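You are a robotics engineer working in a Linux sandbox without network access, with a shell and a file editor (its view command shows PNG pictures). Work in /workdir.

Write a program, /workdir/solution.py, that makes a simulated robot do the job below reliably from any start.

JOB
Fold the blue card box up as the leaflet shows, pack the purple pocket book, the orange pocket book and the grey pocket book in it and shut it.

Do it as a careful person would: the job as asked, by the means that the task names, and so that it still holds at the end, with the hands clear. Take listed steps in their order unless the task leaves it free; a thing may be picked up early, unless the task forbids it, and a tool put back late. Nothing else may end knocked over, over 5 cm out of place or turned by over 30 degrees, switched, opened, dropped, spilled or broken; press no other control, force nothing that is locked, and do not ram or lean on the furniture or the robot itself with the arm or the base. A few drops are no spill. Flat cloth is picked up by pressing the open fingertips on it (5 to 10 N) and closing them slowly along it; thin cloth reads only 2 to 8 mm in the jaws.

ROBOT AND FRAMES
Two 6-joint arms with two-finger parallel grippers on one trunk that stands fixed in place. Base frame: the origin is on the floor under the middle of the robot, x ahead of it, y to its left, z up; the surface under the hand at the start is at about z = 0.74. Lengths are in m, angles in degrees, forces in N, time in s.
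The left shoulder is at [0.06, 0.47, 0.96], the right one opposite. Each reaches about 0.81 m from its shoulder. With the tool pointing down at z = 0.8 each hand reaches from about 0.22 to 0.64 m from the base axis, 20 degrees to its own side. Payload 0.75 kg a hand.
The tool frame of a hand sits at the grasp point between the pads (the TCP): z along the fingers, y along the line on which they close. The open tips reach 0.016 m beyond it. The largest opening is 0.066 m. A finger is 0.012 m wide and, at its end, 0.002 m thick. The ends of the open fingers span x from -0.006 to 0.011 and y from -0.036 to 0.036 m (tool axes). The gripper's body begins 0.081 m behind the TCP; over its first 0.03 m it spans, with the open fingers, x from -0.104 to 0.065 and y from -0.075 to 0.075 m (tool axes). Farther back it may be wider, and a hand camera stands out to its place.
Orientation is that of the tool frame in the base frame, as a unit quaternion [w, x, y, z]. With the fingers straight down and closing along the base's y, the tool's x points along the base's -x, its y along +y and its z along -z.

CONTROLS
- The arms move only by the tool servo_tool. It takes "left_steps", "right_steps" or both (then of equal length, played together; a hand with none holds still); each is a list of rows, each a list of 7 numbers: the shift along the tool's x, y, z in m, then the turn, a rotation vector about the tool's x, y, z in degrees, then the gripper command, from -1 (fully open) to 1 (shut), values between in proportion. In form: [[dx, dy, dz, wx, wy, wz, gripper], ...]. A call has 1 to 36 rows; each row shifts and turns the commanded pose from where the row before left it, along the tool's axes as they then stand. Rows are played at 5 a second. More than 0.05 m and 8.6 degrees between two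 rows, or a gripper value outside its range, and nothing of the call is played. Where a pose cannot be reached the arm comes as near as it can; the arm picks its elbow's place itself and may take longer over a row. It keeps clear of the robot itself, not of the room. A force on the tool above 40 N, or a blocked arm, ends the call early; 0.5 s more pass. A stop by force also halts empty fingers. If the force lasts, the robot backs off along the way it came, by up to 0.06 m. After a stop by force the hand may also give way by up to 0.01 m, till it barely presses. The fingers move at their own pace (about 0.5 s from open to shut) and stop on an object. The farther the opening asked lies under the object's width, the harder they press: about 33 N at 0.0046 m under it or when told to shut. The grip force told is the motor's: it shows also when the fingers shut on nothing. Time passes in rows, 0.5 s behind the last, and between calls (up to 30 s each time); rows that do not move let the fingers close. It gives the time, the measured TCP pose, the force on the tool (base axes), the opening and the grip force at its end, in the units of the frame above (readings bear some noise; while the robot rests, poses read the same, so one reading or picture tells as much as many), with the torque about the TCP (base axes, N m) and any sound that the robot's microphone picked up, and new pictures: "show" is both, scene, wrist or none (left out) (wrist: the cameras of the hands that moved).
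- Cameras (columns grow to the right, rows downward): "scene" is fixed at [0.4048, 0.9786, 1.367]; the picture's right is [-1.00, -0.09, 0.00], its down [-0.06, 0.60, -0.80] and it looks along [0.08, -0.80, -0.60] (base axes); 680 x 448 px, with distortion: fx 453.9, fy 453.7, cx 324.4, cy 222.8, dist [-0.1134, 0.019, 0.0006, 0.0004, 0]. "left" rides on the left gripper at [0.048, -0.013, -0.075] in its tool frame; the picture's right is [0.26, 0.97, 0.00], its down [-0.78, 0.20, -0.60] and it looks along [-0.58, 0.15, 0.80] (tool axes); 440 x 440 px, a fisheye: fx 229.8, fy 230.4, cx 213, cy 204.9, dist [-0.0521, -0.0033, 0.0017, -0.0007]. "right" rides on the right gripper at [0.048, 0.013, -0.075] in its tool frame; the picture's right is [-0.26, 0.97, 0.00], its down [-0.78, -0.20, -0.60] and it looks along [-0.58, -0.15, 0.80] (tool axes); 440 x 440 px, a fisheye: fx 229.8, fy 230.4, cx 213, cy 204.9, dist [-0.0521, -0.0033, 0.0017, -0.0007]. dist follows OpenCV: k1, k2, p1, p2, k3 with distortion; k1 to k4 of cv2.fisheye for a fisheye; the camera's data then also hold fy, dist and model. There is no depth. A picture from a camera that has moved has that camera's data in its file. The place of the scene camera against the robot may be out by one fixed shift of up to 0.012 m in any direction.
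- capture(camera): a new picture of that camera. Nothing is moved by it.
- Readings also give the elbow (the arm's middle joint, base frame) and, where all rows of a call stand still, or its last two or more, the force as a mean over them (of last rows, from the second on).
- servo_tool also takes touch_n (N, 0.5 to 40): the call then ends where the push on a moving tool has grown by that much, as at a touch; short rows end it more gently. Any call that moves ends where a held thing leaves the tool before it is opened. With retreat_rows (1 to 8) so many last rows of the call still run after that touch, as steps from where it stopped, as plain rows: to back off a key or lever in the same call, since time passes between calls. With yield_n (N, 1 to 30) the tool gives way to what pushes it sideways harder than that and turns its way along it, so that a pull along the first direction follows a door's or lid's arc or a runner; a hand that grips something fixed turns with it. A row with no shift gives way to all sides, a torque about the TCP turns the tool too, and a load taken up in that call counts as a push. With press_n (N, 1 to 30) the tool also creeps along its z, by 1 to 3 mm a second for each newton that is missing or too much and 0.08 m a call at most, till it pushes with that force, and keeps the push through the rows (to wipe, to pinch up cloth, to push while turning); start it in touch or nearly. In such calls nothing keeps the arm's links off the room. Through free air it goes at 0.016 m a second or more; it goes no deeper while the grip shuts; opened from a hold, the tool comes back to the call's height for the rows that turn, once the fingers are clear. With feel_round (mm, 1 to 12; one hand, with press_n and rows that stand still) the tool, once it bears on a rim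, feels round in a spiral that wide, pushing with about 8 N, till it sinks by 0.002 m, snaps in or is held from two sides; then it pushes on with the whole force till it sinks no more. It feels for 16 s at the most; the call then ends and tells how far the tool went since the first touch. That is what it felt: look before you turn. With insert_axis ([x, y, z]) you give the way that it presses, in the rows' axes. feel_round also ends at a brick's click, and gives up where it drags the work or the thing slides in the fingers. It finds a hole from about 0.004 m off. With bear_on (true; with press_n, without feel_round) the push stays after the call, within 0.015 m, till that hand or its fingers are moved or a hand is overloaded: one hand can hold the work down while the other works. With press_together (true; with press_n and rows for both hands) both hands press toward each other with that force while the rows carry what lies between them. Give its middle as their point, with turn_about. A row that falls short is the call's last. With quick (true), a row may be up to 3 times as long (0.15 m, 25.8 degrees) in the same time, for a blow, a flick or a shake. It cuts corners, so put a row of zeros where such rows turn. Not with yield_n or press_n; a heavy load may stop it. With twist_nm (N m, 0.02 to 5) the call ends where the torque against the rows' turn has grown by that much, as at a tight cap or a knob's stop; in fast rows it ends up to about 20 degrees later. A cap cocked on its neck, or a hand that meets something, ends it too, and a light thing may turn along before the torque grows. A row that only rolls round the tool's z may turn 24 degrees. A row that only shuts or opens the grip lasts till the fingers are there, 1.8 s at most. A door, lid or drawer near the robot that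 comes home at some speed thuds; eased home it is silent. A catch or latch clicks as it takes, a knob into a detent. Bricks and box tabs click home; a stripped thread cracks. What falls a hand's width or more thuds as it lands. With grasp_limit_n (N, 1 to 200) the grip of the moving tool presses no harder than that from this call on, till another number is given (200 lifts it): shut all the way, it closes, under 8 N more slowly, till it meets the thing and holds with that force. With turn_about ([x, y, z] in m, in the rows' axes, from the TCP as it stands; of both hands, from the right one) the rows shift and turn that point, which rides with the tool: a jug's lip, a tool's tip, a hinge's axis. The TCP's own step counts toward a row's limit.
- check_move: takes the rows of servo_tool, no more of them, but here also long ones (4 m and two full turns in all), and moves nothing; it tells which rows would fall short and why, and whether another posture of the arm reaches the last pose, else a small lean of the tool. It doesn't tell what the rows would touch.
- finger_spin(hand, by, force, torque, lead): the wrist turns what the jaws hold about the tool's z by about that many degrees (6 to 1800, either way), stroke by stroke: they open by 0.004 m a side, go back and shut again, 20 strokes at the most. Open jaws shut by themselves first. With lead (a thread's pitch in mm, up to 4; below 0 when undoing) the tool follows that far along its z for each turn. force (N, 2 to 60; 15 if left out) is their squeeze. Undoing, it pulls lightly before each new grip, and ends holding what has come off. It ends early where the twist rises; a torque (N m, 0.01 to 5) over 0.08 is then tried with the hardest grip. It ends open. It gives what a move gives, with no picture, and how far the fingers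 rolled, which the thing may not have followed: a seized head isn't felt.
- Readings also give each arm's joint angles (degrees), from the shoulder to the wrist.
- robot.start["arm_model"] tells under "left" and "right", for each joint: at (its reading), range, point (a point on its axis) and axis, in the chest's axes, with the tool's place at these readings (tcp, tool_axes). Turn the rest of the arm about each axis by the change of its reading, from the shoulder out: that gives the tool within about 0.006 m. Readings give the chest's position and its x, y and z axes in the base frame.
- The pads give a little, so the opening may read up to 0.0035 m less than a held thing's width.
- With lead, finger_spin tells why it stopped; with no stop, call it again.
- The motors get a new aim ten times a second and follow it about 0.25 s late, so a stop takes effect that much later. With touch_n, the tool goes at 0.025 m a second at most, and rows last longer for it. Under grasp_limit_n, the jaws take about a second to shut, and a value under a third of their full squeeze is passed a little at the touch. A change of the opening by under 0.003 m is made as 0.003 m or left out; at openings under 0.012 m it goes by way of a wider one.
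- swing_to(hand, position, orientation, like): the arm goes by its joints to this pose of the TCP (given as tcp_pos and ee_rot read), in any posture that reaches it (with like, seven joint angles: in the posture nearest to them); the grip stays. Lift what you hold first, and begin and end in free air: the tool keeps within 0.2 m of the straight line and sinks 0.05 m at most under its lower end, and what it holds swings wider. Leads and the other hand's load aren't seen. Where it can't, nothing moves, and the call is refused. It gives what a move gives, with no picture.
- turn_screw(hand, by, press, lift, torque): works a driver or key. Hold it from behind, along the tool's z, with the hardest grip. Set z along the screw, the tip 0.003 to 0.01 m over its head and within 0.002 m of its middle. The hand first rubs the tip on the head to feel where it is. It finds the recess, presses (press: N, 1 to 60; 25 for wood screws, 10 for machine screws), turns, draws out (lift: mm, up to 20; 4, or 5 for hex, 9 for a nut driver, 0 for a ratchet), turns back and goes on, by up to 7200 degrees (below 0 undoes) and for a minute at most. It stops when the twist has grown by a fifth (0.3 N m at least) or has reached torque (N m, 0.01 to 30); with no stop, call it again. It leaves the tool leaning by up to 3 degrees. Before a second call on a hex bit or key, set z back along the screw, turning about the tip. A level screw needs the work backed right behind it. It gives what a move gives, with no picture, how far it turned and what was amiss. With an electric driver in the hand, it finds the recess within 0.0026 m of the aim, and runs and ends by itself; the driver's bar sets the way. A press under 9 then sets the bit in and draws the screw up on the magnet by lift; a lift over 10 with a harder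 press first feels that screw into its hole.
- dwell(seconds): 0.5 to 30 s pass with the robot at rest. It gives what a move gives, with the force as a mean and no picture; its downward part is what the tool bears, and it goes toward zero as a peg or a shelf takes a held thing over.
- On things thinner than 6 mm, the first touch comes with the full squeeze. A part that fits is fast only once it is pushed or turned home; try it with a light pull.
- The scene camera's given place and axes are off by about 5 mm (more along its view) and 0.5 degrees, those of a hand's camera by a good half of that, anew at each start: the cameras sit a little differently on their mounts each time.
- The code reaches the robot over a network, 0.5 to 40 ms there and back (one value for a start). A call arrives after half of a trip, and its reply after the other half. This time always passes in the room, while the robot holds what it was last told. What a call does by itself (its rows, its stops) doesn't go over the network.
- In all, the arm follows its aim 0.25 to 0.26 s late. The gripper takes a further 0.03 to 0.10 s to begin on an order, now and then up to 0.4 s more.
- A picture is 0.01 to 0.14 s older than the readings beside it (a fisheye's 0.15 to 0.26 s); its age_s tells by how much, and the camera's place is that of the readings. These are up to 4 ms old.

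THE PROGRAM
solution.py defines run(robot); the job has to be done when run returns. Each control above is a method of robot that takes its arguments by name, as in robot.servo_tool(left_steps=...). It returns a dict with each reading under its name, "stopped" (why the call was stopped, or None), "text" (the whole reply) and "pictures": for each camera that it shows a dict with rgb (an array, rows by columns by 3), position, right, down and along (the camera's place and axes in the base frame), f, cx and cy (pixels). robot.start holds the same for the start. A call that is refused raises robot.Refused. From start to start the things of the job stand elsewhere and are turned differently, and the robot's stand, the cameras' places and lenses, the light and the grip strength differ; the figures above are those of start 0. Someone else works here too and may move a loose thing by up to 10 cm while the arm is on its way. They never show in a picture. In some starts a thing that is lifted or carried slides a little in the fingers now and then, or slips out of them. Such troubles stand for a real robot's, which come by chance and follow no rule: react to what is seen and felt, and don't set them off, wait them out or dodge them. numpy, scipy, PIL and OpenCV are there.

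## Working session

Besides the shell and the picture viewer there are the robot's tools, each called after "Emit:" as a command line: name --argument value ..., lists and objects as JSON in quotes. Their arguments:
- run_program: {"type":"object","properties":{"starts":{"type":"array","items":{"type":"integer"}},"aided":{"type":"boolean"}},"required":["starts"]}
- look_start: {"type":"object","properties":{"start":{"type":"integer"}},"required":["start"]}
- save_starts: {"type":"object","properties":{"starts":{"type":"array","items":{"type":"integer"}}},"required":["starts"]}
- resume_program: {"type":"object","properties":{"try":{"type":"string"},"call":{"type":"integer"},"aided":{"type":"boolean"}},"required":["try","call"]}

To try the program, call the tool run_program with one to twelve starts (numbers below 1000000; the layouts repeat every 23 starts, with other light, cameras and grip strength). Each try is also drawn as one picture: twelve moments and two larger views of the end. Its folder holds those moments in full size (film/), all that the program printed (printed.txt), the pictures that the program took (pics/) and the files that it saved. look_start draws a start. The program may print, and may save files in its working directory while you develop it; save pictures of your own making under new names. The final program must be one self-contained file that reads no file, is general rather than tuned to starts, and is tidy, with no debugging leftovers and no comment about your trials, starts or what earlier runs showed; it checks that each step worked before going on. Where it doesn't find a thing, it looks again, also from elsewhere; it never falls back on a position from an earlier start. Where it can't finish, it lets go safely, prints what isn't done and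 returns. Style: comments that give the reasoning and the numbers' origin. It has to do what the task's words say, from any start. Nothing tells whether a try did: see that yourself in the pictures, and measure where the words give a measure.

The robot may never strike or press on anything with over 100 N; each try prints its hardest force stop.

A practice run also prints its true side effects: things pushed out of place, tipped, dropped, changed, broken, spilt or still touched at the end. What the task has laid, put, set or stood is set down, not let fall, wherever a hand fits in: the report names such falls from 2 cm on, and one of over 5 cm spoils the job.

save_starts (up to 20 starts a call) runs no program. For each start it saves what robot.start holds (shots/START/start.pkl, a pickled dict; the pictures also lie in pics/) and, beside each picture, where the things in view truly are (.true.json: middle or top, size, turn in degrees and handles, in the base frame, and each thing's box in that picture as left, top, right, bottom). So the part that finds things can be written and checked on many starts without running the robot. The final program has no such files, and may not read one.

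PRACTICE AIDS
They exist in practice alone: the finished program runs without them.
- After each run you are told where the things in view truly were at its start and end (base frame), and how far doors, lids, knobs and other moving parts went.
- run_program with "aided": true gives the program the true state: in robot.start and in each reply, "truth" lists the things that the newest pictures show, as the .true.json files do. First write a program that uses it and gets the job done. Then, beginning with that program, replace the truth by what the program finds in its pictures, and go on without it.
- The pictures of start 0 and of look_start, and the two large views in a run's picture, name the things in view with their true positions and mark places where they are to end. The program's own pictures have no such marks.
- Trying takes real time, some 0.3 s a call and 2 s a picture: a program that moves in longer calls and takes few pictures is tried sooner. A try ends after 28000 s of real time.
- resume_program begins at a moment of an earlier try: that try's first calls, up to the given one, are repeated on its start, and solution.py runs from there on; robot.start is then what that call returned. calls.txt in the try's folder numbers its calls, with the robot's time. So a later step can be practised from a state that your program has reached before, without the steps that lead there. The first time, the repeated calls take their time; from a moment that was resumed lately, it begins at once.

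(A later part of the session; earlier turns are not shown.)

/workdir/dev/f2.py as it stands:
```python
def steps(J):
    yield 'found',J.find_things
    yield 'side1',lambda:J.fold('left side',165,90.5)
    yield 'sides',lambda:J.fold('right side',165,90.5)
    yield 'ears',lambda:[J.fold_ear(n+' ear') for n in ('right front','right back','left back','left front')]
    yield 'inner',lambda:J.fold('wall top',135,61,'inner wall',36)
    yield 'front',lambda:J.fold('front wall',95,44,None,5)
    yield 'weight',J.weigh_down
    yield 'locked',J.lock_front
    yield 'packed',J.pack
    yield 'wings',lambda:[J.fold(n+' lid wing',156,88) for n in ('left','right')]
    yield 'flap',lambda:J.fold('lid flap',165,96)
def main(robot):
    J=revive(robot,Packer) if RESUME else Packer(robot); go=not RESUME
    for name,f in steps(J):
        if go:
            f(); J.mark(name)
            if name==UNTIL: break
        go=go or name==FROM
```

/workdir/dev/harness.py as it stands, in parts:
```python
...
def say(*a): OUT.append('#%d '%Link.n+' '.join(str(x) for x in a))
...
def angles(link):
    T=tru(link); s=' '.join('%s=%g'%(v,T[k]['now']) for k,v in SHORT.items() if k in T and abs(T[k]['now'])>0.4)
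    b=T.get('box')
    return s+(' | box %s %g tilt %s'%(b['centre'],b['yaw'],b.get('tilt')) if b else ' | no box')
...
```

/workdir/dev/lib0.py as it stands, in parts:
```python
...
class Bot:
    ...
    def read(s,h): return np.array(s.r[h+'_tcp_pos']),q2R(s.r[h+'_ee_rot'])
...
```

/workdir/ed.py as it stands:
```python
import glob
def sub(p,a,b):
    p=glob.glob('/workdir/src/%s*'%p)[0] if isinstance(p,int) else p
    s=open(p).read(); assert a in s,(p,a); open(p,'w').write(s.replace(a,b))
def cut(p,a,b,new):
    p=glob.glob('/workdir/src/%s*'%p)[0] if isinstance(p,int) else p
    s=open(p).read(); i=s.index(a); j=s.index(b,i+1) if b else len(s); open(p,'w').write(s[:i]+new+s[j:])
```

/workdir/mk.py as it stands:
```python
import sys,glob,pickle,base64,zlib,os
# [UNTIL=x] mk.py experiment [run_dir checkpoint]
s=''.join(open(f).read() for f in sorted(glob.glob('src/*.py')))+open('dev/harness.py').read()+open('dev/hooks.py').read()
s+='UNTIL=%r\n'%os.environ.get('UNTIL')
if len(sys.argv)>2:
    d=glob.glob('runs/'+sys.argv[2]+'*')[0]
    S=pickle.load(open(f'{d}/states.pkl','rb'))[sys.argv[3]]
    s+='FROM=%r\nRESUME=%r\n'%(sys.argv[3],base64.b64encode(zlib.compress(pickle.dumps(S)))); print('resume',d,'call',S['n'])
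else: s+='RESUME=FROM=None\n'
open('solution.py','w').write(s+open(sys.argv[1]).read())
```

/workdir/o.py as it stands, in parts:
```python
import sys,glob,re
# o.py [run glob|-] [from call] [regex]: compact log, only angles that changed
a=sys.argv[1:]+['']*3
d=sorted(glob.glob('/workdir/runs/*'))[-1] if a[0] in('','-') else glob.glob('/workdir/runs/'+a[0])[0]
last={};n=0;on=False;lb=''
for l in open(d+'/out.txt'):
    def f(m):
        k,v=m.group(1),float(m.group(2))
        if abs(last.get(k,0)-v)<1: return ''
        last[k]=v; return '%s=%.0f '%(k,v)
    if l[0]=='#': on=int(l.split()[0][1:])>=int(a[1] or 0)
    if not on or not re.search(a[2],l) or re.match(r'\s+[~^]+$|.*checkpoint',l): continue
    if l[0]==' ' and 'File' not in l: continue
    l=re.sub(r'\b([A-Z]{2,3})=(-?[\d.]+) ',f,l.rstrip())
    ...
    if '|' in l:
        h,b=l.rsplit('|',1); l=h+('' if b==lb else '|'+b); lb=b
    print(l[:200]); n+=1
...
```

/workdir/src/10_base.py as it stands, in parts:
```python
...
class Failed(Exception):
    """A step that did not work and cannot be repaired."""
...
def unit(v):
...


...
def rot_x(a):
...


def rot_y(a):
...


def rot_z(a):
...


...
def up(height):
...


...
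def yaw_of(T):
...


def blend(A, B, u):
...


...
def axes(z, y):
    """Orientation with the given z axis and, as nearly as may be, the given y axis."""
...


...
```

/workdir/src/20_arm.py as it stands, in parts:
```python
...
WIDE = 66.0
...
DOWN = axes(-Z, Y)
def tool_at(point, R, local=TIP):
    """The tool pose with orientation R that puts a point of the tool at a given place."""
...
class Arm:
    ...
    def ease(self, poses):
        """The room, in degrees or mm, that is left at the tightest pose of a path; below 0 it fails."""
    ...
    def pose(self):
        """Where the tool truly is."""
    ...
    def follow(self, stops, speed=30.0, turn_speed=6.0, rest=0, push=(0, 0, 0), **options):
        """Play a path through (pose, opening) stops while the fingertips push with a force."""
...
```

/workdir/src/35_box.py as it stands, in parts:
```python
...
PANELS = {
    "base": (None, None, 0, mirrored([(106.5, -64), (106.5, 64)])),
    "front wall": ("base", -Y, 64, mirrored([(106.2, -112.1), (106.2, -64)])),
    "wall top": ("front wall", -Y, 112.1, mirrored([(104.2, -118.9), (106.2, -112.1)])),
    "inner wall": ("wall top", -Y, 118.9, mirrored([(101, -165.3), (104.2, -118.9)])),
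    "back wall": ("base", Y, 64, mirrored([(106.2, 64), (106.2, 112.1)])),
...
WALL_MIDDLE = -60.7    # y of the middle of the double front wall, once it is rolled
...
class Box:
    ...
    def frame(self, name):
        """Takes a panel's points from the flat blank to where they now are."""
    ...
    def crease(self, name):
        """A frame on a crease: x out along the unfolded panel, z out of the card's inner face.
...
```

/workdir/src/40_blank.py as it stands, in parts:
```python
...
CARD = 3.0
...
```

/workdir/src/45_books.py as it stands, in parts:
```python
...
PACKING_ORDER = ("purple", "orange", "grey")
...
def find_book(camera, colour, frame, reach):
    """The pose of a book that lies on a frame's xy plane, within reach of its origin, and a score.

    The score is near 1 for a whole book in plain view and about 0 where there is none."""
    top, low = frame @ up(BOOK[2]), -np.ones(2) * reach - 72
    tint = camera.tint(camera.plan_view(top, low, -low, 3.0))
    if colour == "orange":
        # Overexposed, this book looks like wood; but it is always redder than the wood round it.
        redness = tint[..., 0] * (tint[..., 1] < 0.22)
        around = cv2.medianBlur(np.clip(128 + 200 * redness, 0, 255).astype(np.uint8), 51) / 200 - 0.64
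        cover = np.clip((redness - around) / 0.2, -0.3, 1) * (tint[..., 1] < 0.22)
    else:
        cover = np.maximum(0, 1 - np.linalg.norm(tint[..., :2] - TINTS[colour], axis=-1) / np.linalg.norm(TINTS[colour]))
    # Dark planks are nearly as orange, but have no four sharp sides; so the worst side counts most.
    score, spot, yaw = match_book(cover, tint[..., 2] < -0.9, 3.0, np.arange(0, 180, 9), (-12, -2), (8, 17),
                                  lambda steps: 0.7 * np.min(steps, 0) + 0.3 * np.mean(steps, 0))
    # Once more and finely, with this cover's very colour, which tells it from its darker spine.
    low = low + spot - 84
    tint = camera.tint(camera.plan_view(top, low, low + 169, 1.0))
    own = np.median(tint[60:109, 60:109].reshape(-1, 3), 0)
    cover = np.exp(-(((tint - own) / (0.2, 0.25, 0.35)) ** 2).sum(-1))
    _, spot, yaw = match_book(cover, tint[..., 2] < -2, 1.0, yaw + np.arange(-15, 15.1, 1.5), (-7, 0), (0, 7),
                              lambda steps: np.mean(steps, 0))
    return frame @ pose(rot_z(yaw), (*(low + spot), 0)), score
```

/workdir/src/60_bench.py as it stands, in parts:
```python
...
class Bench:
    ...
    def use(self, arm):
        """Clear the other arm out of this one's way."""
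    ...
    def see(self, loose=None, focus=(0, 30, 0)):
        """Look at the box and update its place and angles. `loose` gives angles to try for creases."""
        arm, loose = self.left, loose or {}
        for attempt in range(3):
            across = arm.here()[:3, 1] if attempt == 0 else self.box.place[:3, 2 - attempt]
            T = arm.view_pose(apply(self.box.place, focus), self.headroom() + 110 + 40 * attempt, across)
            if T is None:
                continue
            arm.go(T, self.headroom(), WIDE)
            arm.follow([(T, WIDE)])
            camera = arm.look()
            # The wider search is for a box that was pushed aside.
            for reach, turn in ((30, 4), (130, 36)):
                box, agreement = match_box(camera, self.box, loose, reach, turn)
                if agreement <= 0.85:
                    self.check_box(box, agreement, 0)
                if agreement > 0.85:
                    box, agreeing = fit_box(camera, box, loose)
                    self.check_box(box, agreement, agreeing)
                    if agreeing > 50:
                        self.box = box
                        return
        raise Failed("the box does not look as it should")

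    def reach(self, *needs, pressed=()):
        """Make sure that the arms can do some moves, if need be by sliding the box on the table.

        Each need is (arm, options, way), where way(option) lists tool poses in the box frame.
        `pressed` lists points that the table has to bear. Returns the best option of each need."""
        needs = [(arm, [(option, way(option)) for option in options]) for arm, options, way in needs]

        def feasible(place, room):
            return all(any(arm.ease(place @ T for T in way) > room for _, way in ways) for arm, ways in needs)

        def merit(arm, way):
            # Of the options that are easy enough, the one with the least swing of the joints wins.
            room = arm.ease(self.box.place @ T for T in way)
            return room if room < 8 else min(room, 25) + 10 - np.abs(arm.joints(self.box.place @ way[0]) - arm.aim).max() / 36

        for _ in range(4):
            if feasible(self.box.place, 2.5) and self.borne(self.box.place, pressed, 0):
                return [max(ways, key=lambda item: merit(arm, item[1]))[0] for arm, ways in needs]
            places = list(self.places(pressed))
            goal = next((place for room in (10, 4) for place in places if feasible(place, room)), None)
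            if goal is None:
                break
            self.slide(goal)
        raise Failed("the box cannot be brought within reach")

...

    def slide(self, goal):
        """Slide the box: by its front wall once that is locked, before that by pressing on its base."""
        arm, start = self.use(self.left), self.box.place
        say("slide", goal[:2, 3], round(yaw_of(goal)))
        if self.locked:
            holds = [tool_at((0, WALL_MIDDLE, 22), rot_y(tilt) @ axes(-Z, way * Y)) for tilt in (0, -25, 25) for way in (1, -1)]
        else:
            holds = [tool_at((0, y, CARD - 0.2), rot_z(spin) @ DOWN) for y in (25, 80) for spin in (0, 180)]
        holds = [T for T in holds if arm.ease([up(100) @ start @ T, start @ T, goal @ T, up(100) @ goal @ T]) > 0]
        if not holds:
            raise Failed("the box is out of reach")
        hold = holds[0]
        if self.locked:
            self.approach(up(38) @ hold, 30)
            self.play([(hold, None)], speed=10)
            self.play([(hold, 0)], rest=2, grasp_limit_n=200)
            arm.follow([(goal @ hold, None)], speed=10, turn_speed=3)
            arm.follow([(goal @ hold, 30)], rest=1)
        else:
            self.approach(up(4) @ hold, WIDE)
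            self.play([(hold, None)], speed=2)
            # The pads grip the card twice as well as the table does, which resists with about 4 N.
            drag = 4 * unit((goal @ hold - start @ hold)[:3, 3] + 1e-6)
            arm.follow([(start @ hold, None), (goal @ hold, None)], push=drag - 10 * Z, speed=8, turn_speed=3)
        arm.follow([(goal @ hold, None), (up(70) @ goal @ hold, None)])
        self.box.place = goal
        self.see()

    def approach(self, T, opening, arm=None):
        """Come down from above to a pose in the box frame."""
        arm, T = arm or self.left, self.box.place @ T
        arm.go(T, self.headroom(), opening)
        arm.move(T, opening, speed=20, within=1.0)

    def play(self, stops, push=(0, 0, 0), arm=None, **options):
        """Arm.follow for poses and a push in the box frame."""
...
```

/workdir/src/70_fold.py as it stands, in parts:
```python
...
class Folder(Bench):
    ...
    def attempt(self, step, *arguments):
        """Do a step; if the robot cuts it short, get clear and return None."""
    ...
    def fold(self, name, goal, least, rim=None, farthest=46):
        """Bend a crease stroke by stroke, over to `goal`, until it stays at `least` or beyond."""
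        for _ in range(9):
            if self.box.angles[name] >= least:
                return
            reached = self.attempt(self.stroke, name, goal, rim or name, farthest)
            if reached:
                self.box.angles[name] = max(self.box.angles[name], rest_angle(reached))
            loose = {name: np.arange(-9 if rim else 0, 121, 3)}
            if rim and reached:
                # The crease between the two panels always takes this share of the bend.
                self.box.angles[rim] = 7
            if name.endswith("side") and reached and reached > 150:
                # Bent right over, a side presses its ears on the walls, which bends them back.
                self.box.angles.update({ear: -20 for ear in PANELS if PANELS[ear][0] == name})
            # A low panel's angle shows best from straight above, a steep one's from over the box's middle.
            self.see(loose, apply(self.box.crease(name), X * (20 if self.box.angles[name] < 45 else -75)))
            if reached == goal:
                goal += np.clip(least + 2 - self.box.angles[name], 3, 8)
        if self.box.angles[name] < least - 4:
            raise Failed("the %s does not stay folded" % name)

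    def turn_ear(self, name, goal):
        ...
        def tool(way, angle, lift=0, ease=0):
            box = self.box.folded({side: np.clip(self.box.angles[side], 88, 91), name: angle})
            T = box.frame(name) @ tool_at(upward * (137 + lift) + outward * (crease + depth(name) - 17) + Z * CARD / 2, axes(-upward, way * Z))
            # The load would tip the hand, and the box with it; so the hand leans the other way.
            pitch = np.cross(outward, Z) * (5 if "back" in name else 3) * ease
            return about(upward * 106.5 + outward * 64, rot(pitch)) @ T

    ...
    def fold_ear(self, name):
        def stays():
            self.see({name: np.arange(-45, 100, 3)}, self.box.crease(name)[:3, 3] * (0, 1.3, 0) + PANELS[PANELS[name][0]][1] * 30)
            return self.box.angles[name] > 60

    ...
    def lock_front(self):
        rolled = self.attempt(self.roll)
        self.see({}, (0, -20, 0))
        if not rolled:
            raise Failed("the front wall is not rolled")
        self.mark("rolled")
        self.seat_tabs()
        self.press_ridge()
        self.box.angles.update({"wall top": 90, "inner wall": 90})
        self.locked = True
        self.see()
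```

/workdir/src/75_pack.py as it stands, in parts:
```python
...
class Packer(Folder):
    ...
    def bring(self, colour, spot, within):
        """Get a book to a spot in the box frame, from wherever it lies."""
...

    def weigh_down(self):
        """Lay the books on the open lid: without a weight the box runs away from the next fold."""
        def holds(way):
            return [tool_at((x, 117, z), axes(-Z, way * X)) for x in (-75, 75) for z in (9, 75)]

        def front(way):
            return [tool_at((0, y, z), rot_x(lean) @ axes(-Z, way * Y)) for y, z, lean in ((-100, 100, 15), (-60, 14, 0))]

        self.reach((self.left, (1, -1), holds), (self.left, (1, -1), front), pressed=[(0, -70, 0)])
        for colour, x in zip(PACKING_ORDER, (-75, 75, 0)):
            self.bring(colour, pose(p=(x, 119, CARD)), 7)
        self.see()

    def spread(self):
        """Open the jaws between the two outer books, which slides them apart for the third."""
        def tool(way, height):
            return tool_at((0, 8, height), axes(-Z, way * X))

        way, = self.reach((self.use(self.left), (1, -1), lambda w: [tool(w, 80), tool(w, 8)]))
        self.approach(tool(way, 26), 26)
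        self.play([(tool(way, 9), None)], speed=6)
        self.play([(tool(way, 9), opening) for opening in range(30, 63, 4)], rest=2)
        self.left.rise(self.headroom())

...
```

View /workdir/v/a.png

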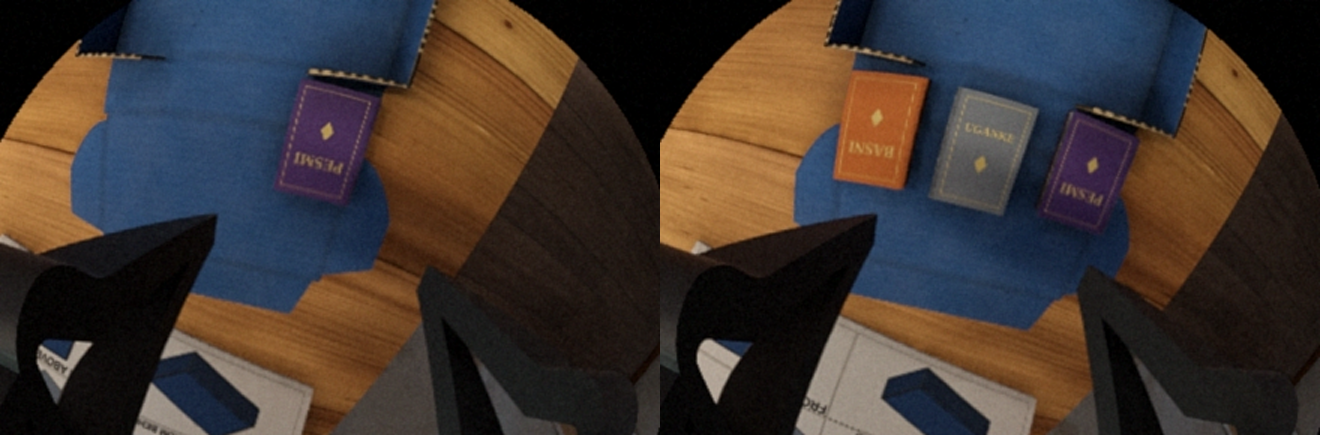

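```bash
cd /workdir && python3 - <<'EOF'
from ed import *
sub(45,'tint[..., 2] < -0.9','tint[..., 2] < -1.7')
sub(60,'((30, 4), (130, 36))','((30, 4), (150, 90))')
cut(60,'''    def slide(self''','''    def approach''','''    def slide(self, goal):
        """Slide the box: by a wall that stands, or else by pressing on its base."""
        arm, start = self.use(self.left), self.box.place
        say("slide", goal[:2, 3], round(yaw_of(goal)))
        holds = [tool_at((0, WALL_MIDDLE, 22), rot_y(tilt) @ axes(-Z, way * Y))
                 for tilt in (0, -25, 25) for way in (1, -1) if self.locked]
        holds += [self.box.frame(side) @ tool_at(PANELS[side][1] * 128, rot_z(tilt) @ axes(-PANELS[side][1], way * Z))
                  for tilt in (0, -25, 25) for side in ("left side", "right side") for way in (1, -1) if self.box.angles[side] > 70]
        gripped = bool(holds)
        holds = holds or [tool_at((0, y, CARD - 0.2), rot_z(spin) @ DOWN) for y in (45, 80) for spin in (0, 180)]
        holds = [T for T in holds if arm.ease([up(70) @ start @ T, start @ T, goal @ T, up(70) @ goal @ T]) > 0]
        if not holds:
            raise Failed("the box is out of reach")
        hold = holds[0]
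        if gripped:
            self.approach(up(38) @ hold, 30)
            self.play([(hold, None)], speed=10)
            self.play([(hold, 0)], rest=2, grasp_limit_n=200)
            arm.follow([(blend(start, goal, u) @ hold, None) for u in (0.25, 0.5, 0.75, 1)], speed=10, turn_speed=3)
            arm.follow([(goal @ hold, 24)], rest=1)
        else:
            self.approach(up(4) @ hold, WIDE)
            self.play([(hold, None)], speed=2)
            # The pads grip the card twice as well as the table does, which resists with about 4 N.
            drag = 4 * unit((goal @ hold - start @ hold)[:3, 3] + 1e-6)
            arm.follow([(start @ hold, None), (goal @ hold, None)], push=drag - 10 * Z, speed=8, turn_speed=3)
        arm.follow([(goal @ hold, None), (up(70) @ goal @ hold, None)])
        self.box.place = goal
        self.see()

''')
cut(75,'''    def weigh_down''','''    def spread''','''    def weigh_down(self):
        """Lay the books on the open lid: without a weight the box runs away from the next folds."""
        def holds(option):
            way, tilt = option
            return [tool_at((x, 170, z), rot_x(tilt) @ axes(-Z, way * X)) for x in (-75, 75) for z in (9, 75)]

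        self.reach((self.left, [(way, tilt) for way in (1, -1) for tilt in (0, -10, 10)], holds), pressed=[(0, 150, 0)])
        for colour, x in zip(PACKING_ORDER, (-75, 75, 0)):
            self.bring(colour, pose(p=(x, 170, CARD)), 7)
        self.see()

''')
sub(70,'np.clip(self.box.angles[side], 88, 91)','min(self.box.angles[side] + 3 * ease, 92)')
sub(70,"# The load would tip the hand, and the box with it; so the hand leans the other way.","# The hand leans so as to press the side's far end on the table, against the box's turning along.")
sub(70,'{ear: -20','{ear: -25')
sub(70,'''            self.see({name: np.arange(-45, 100, 3)}, self.box.crease(name)[:3, 3] * (0, 1.3, 0) + PANELS[PANELS[name][0]][1] * 30)''','''            side, outward = PANELS[name][:2]
            self.see({side: np.arange(70, 101, 2), name: np.arange(-45, 100, 3)}, outward * 70 + PANELS[side][1] * 30)''')
s=open('dev/f2.py').read().replace('165,90.5','163,89').replace("    yield 'weight',J.weigh_down\n",'').replace("    yield 'ears'","    yield 'weight',J.weigh_down\n    yield 'ears'"); open('dev/f2.py','w').write(s)
cut(70,'''        rolled = self.attempt(self.roll)''','''        self.mark("rolled")''','''        for _ in range(4):
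            if self.attempt(self.roll):
                break
            self.see({"front wall": np.arange(30, 91, 2)}, (0, 0, 0))
        else:
            raise Failed("the front wall is not rolled")
        self.see()
''')
EOF
timeout 550 python3 mock.py dev/f2.py > v/mock.txt; grep -c fla v/mock.txt; grep "FAIL\|:" v/mock.txt | cut -c1-250; python3 mk.py dev/f2.py 059 found
```

```text
22
8 509s c2 >466,114,56 >439,102,36 car cal car cal car cal wei FAILED the box cannot be brought within reach <lambda>/fold_ear/<genexpr>/attempt/turn_ear/reach
resume runs/059_start2 call 54
```

Emit:
resume_program --try "059_start2" --call 54 --aided true

```text
start 2: the program ran to its end; ended at 760 s after 365 calls; force stops 1, the hardest at 56 N; side effects: book box inner is still touched; picture: runs/063_start2/film.png
truly, at the start (base frame, m): blue card box middle [0.442, 0.254, 0.741], turned -82.0 degrees; purple pocket book middle [0.52, 0.003, 0.748], turned 72.0 degrees; blue card box inside top [0.443, 0.254, 0.743], turned -82.0 degrees; orange pocket book middle [0.408, -0.166, 0.748], turned 148.0 degrees; grey pocket book middle [0.356, 0.0, 0.748], turned -76.0 degrees; letter i block middle [0.285, -0.087, 0.752], turned -82.0 degrees; blue card box right front ear middle [0.371, 0.112, 0.741], turned to -0.0 degrees (shut 90.0, open 0.0); blue card box right side middle [0.46, 0.125, 0.741], turned to 0.0 degrees (shut 90.0, open 0.0); blue card box wall top middle [0.327, 0.238, 0.741], turned to -0.0 degrees (shut 90.0, open 0.0); blue card box front wall middle [0.354, 0.242, 0.741], turned to -0.0 degrees (shut 90.0, open 0.0); blue card box inner wall middle [0.301, 0.234, 0.741], turned to -0.0 degrees (shut 90.0, open 0.0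); blue card box left front ear middle [0.335, 0.371, 0.741], turned to -0.0 degrees (shut 90.0, open 0.0); letter r block middle [0.523, -0.24, 0.752], turned -90.0 degrees; blue card box right back ear middle [0.547, 0.137, 0.741], turned to 0.0 degrees (shut 90.0, open 0.0); blue card box left side middle [0.424, 0.384, 0.741], turned to 0.0 degrees (shut 90.0, open 0.0); blue card box back wall middle [0.529, 0.266, 0.741], turned to -0.0 degrees (shut 90.0, open 0.0)
truly, at the end (base frame, m): blue card box middle [0.381, 0.22, 0.904], turned 158.0 degrees; purple pocket book middle [0.709, 0.155, 0.748], turned 119.0 degrees; blue card box inside top [0.381, 0.218, 0.904], turned 158.0 degrees; orange pocket book middle [0.701, 0.027, 0.748], turned 112.0 degrees; grey pocket book middle [0.705, 0.087, 0.748], turned 113.0 degrees; blue card box inner wall middle [0.417, 0.313, 1.0], turned to -3.2 degrees (shut 90.0, open 0.0); blue card box wall top middle [0.413, 0.304, 0.975], turned to 35.4 degrees (shut 90.0, open 0.0); blue card box front wall middle [0.406, 0.285, 0.958], turned to -1.7 degrees (shut 90.0, open 0.0); blue card box right front ear middle [0.321, 0.294, 0.969], turned to 54.4 degrees (shut 90.0, open 0.0); blue card box left front ear middle [0.466, 0.221, 0.964], turned to 88.2 degrees (shut 90.0, open 0.0); blue card box left side middle [0.476, 0.167, 0.925], turned to 85.7 degrees (shut 90.0, open 0.0); blue card box right side middle [0.277, 0.245, 0.921], turned to 90.4 degrees (shut 90.0, open 0.0); blue card box left back ear middle [0.434, 0.13, 0.887], turned to 86.8 degrees (shut 90.0, open 0.0); blue card box right back ear middle [0.285, 0.19, 0.883], turned to 87.4 degrees (shut 90.0, open 0.0); blue card box back wall middle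 [0.357, 0.155, 0.85], turned to 0.7 degrees (shut 90.0, open 0.0); blue card box lid middle [0.333, 0.093, 0.8], turned to 1.1 degrees (shut 90.0, open 0.0)
truly, parts that move: blue card box right front ear turns from 90 (shut) to 0 (open) degrees: -0 at the start, -70 to 94 on the way, 54.4 at the end; blue card box right side turns from 90 (shut) to 0 (open) degrees: 0 at the start, 0 to 158.3 on the way, 90.4 at the end; blue card box wall top turns from 90 (shut) to 0 (open) degrees: -0 at the start, -0.1 to 127.9 on the way, 35.4 at the end; blue card box front wall turns from 90 (shut) to 0 (open) degrees: -0 at the start, -1.9 to 1.1 on the way, -1.7 at the end; blue card box inner wall turns from 90 (shut) to 0 (open) degrees: -0 at the start, -3.4 to 14.9 on the way, -3.2 at the end; blue card box left front ear turns from 90 (shut) to 0 (open) degrees: -0 at the start, -65.3 to 151.5 on the way, 88.2 at the end; blue card box right back ear turns from 90 (shut) to 0 (open) degrees: 0 at the start, -70 to 151 on the way, 87.4 at the end; blue card box left side turns from 90 (shut) to 0 (open) degrees: 0 at the start, 0 to 156.8 on the way, 85.7 at the end
EXC
```

```bash
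cd /workdir && python3 o.py - 255 '^(?!.*(top|grip|closed))' | sed 's/see [01].[09]. [0-9]* err \[[^]]*\] [-0-9.]*//'
```

```text
#255 orange 0.96 [300 80] err [2 -1] 1
#261 carry left gap 53.2 h 70 tilt [0 -5]
#272 orange 0.96 [610 221] err [2 1] 0
#275 grey 0.83 [359 -0] err [3 -0] 1
#278 carry left gap 53.2 h 70 tilt [0 0]
#288 grey 0.80 [599 298] err [2 1] 0
#291  lfe+8 rfe+10 lbe+9 rbe+10 LS=92 RS=93 LFE=-34 RFE=-35 LBE=-34 RBE=-35 |[.43 .287] -87 
#294  lfe+8 lbe+9 rbe+10 
#303 turned [84.3 -19.8 29.9] [85.9 -18.9 29.9] o1.8 29.9 F [-5 -5 0] RFE=94 |[.5 .194] -142 
#310 see 0.83 0 err [-6.3 -11.7] 18.1 rs+2 lfe+8 rfe+36 lbe+9 rbe+10 RS=92 RFE=54 |[.47 .257] -111 
#310  lfe+8 rfe+37 lbe+9 rbe+10 
#313  rfe+37 lbe+9 
#323 turned [83.9 26.4 29.5] [85.6 25.4 29.5] o2.0 29.6 F [2 9 -2] RBE=151 FW=1 BW=-2 LID=1 |[.469 .262 .743] -111 tilt 1
#330  rfe+37 lbe+9 rbe+2 RS=87 RBE=88 BW=-1 FL=1 |[.469 .262] -111 
#333  lfe+8 rfe+37 rbe+2 
#341 turned [-87 26 30.3] [-85.1 27.1 30.4] o2.2 30.4 F [-0 5 0] LS=93 LBE=150 |[.469 .263] -112 
#348  lfe+8 rfe+37 lbe+2 rbe+2 LS=86 LBE=88 |[.468 .264] -112 
#351  rfe+37 lbe+2 rbe+2 
#358 turned [-85.5 -20.3 33] [-83.7 -21.3 33.1] o2.0 29.9 F [-0 -7 5] LS=92 LFE=151 BW=1 |[.469 .264 .743] -112 tilt 1
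#365  rfe+37 lbe+3 rbe+2 LS=86 LFE=88 |[.468 .264] -112 
#378  lfe+2 rfe+37 lbe+3 rbe+2 wt-7 iw+8 WT=20 IW=-1 |[.469 .263] -112 
#390  lfe+2 rfe+37 lbe+3 rbe+2 wt-6 iw+6 WT=34 IW=1 |[.47 .262] -112 
#407  rs-4 lfe+2 rfe+37 lbe+3 rbe+2 wt-6 iw+6 RS=90 WT=74 |[.477 .259] -112 
#414 see 0.80 0 err [8.7 -52] -4.1 rs-4 lfe+2 rfe+37 lbe+3 rbe+2 wt+28 iw+10 bw-5 lid-7 WT=40 IW=-3 BW=5 LID=7 |[.479 .263 .839] -112 tilt 29
#414 see 0.86 13 err [-105.7 -108.7] -86.1 rs-4 lfe+2 rfe+37 lbe+3 rbe+2 fw+6 wt+28 iw+10 bw-5 lid-7 
#416 see 0.84 0 err [20.7 -46.9] 6.2 rs-4 lfe+2 rfe+37 lbe+3 rbe+2 wt+30 iw+10 bw-3 lid-3 FW=-1 WT=38 BW=3 LID=3 |[.474 .266 .872] -112 tilt 33
#416 see 0.82 0 err [-108.9 -118.2] -85.8 rs-4 lfe+2 rfe+37 lbe+3 rbe+2 fw+10 wt+30 iw+10 bw-3 lid-3 
#419 see 0.79 0 err [-57.4 -116.9] 95.5 rs-4 lfe+2 rfe+37 lbe+3 rbe+2 fw+2 wt+32 iw+10 FW=-2 WT=35 BW=1 LID=1 |[.381 .22 .904] 158 tilt 38
#419 see 0.80 0 err [10.1 -75.2] -0.5 rs-4 lfe+2 rfe+37 lbe+3 rbe+2 fw+2 wt+32 iw+10 
#419 Traceback (most recent call last):
 line 1572, in run
 line 1637, in main
 line 1628, in <lambda>
 line 1297, in fold
 line 1103, in see
<run_path>.Failed: the box does not look as it should
```

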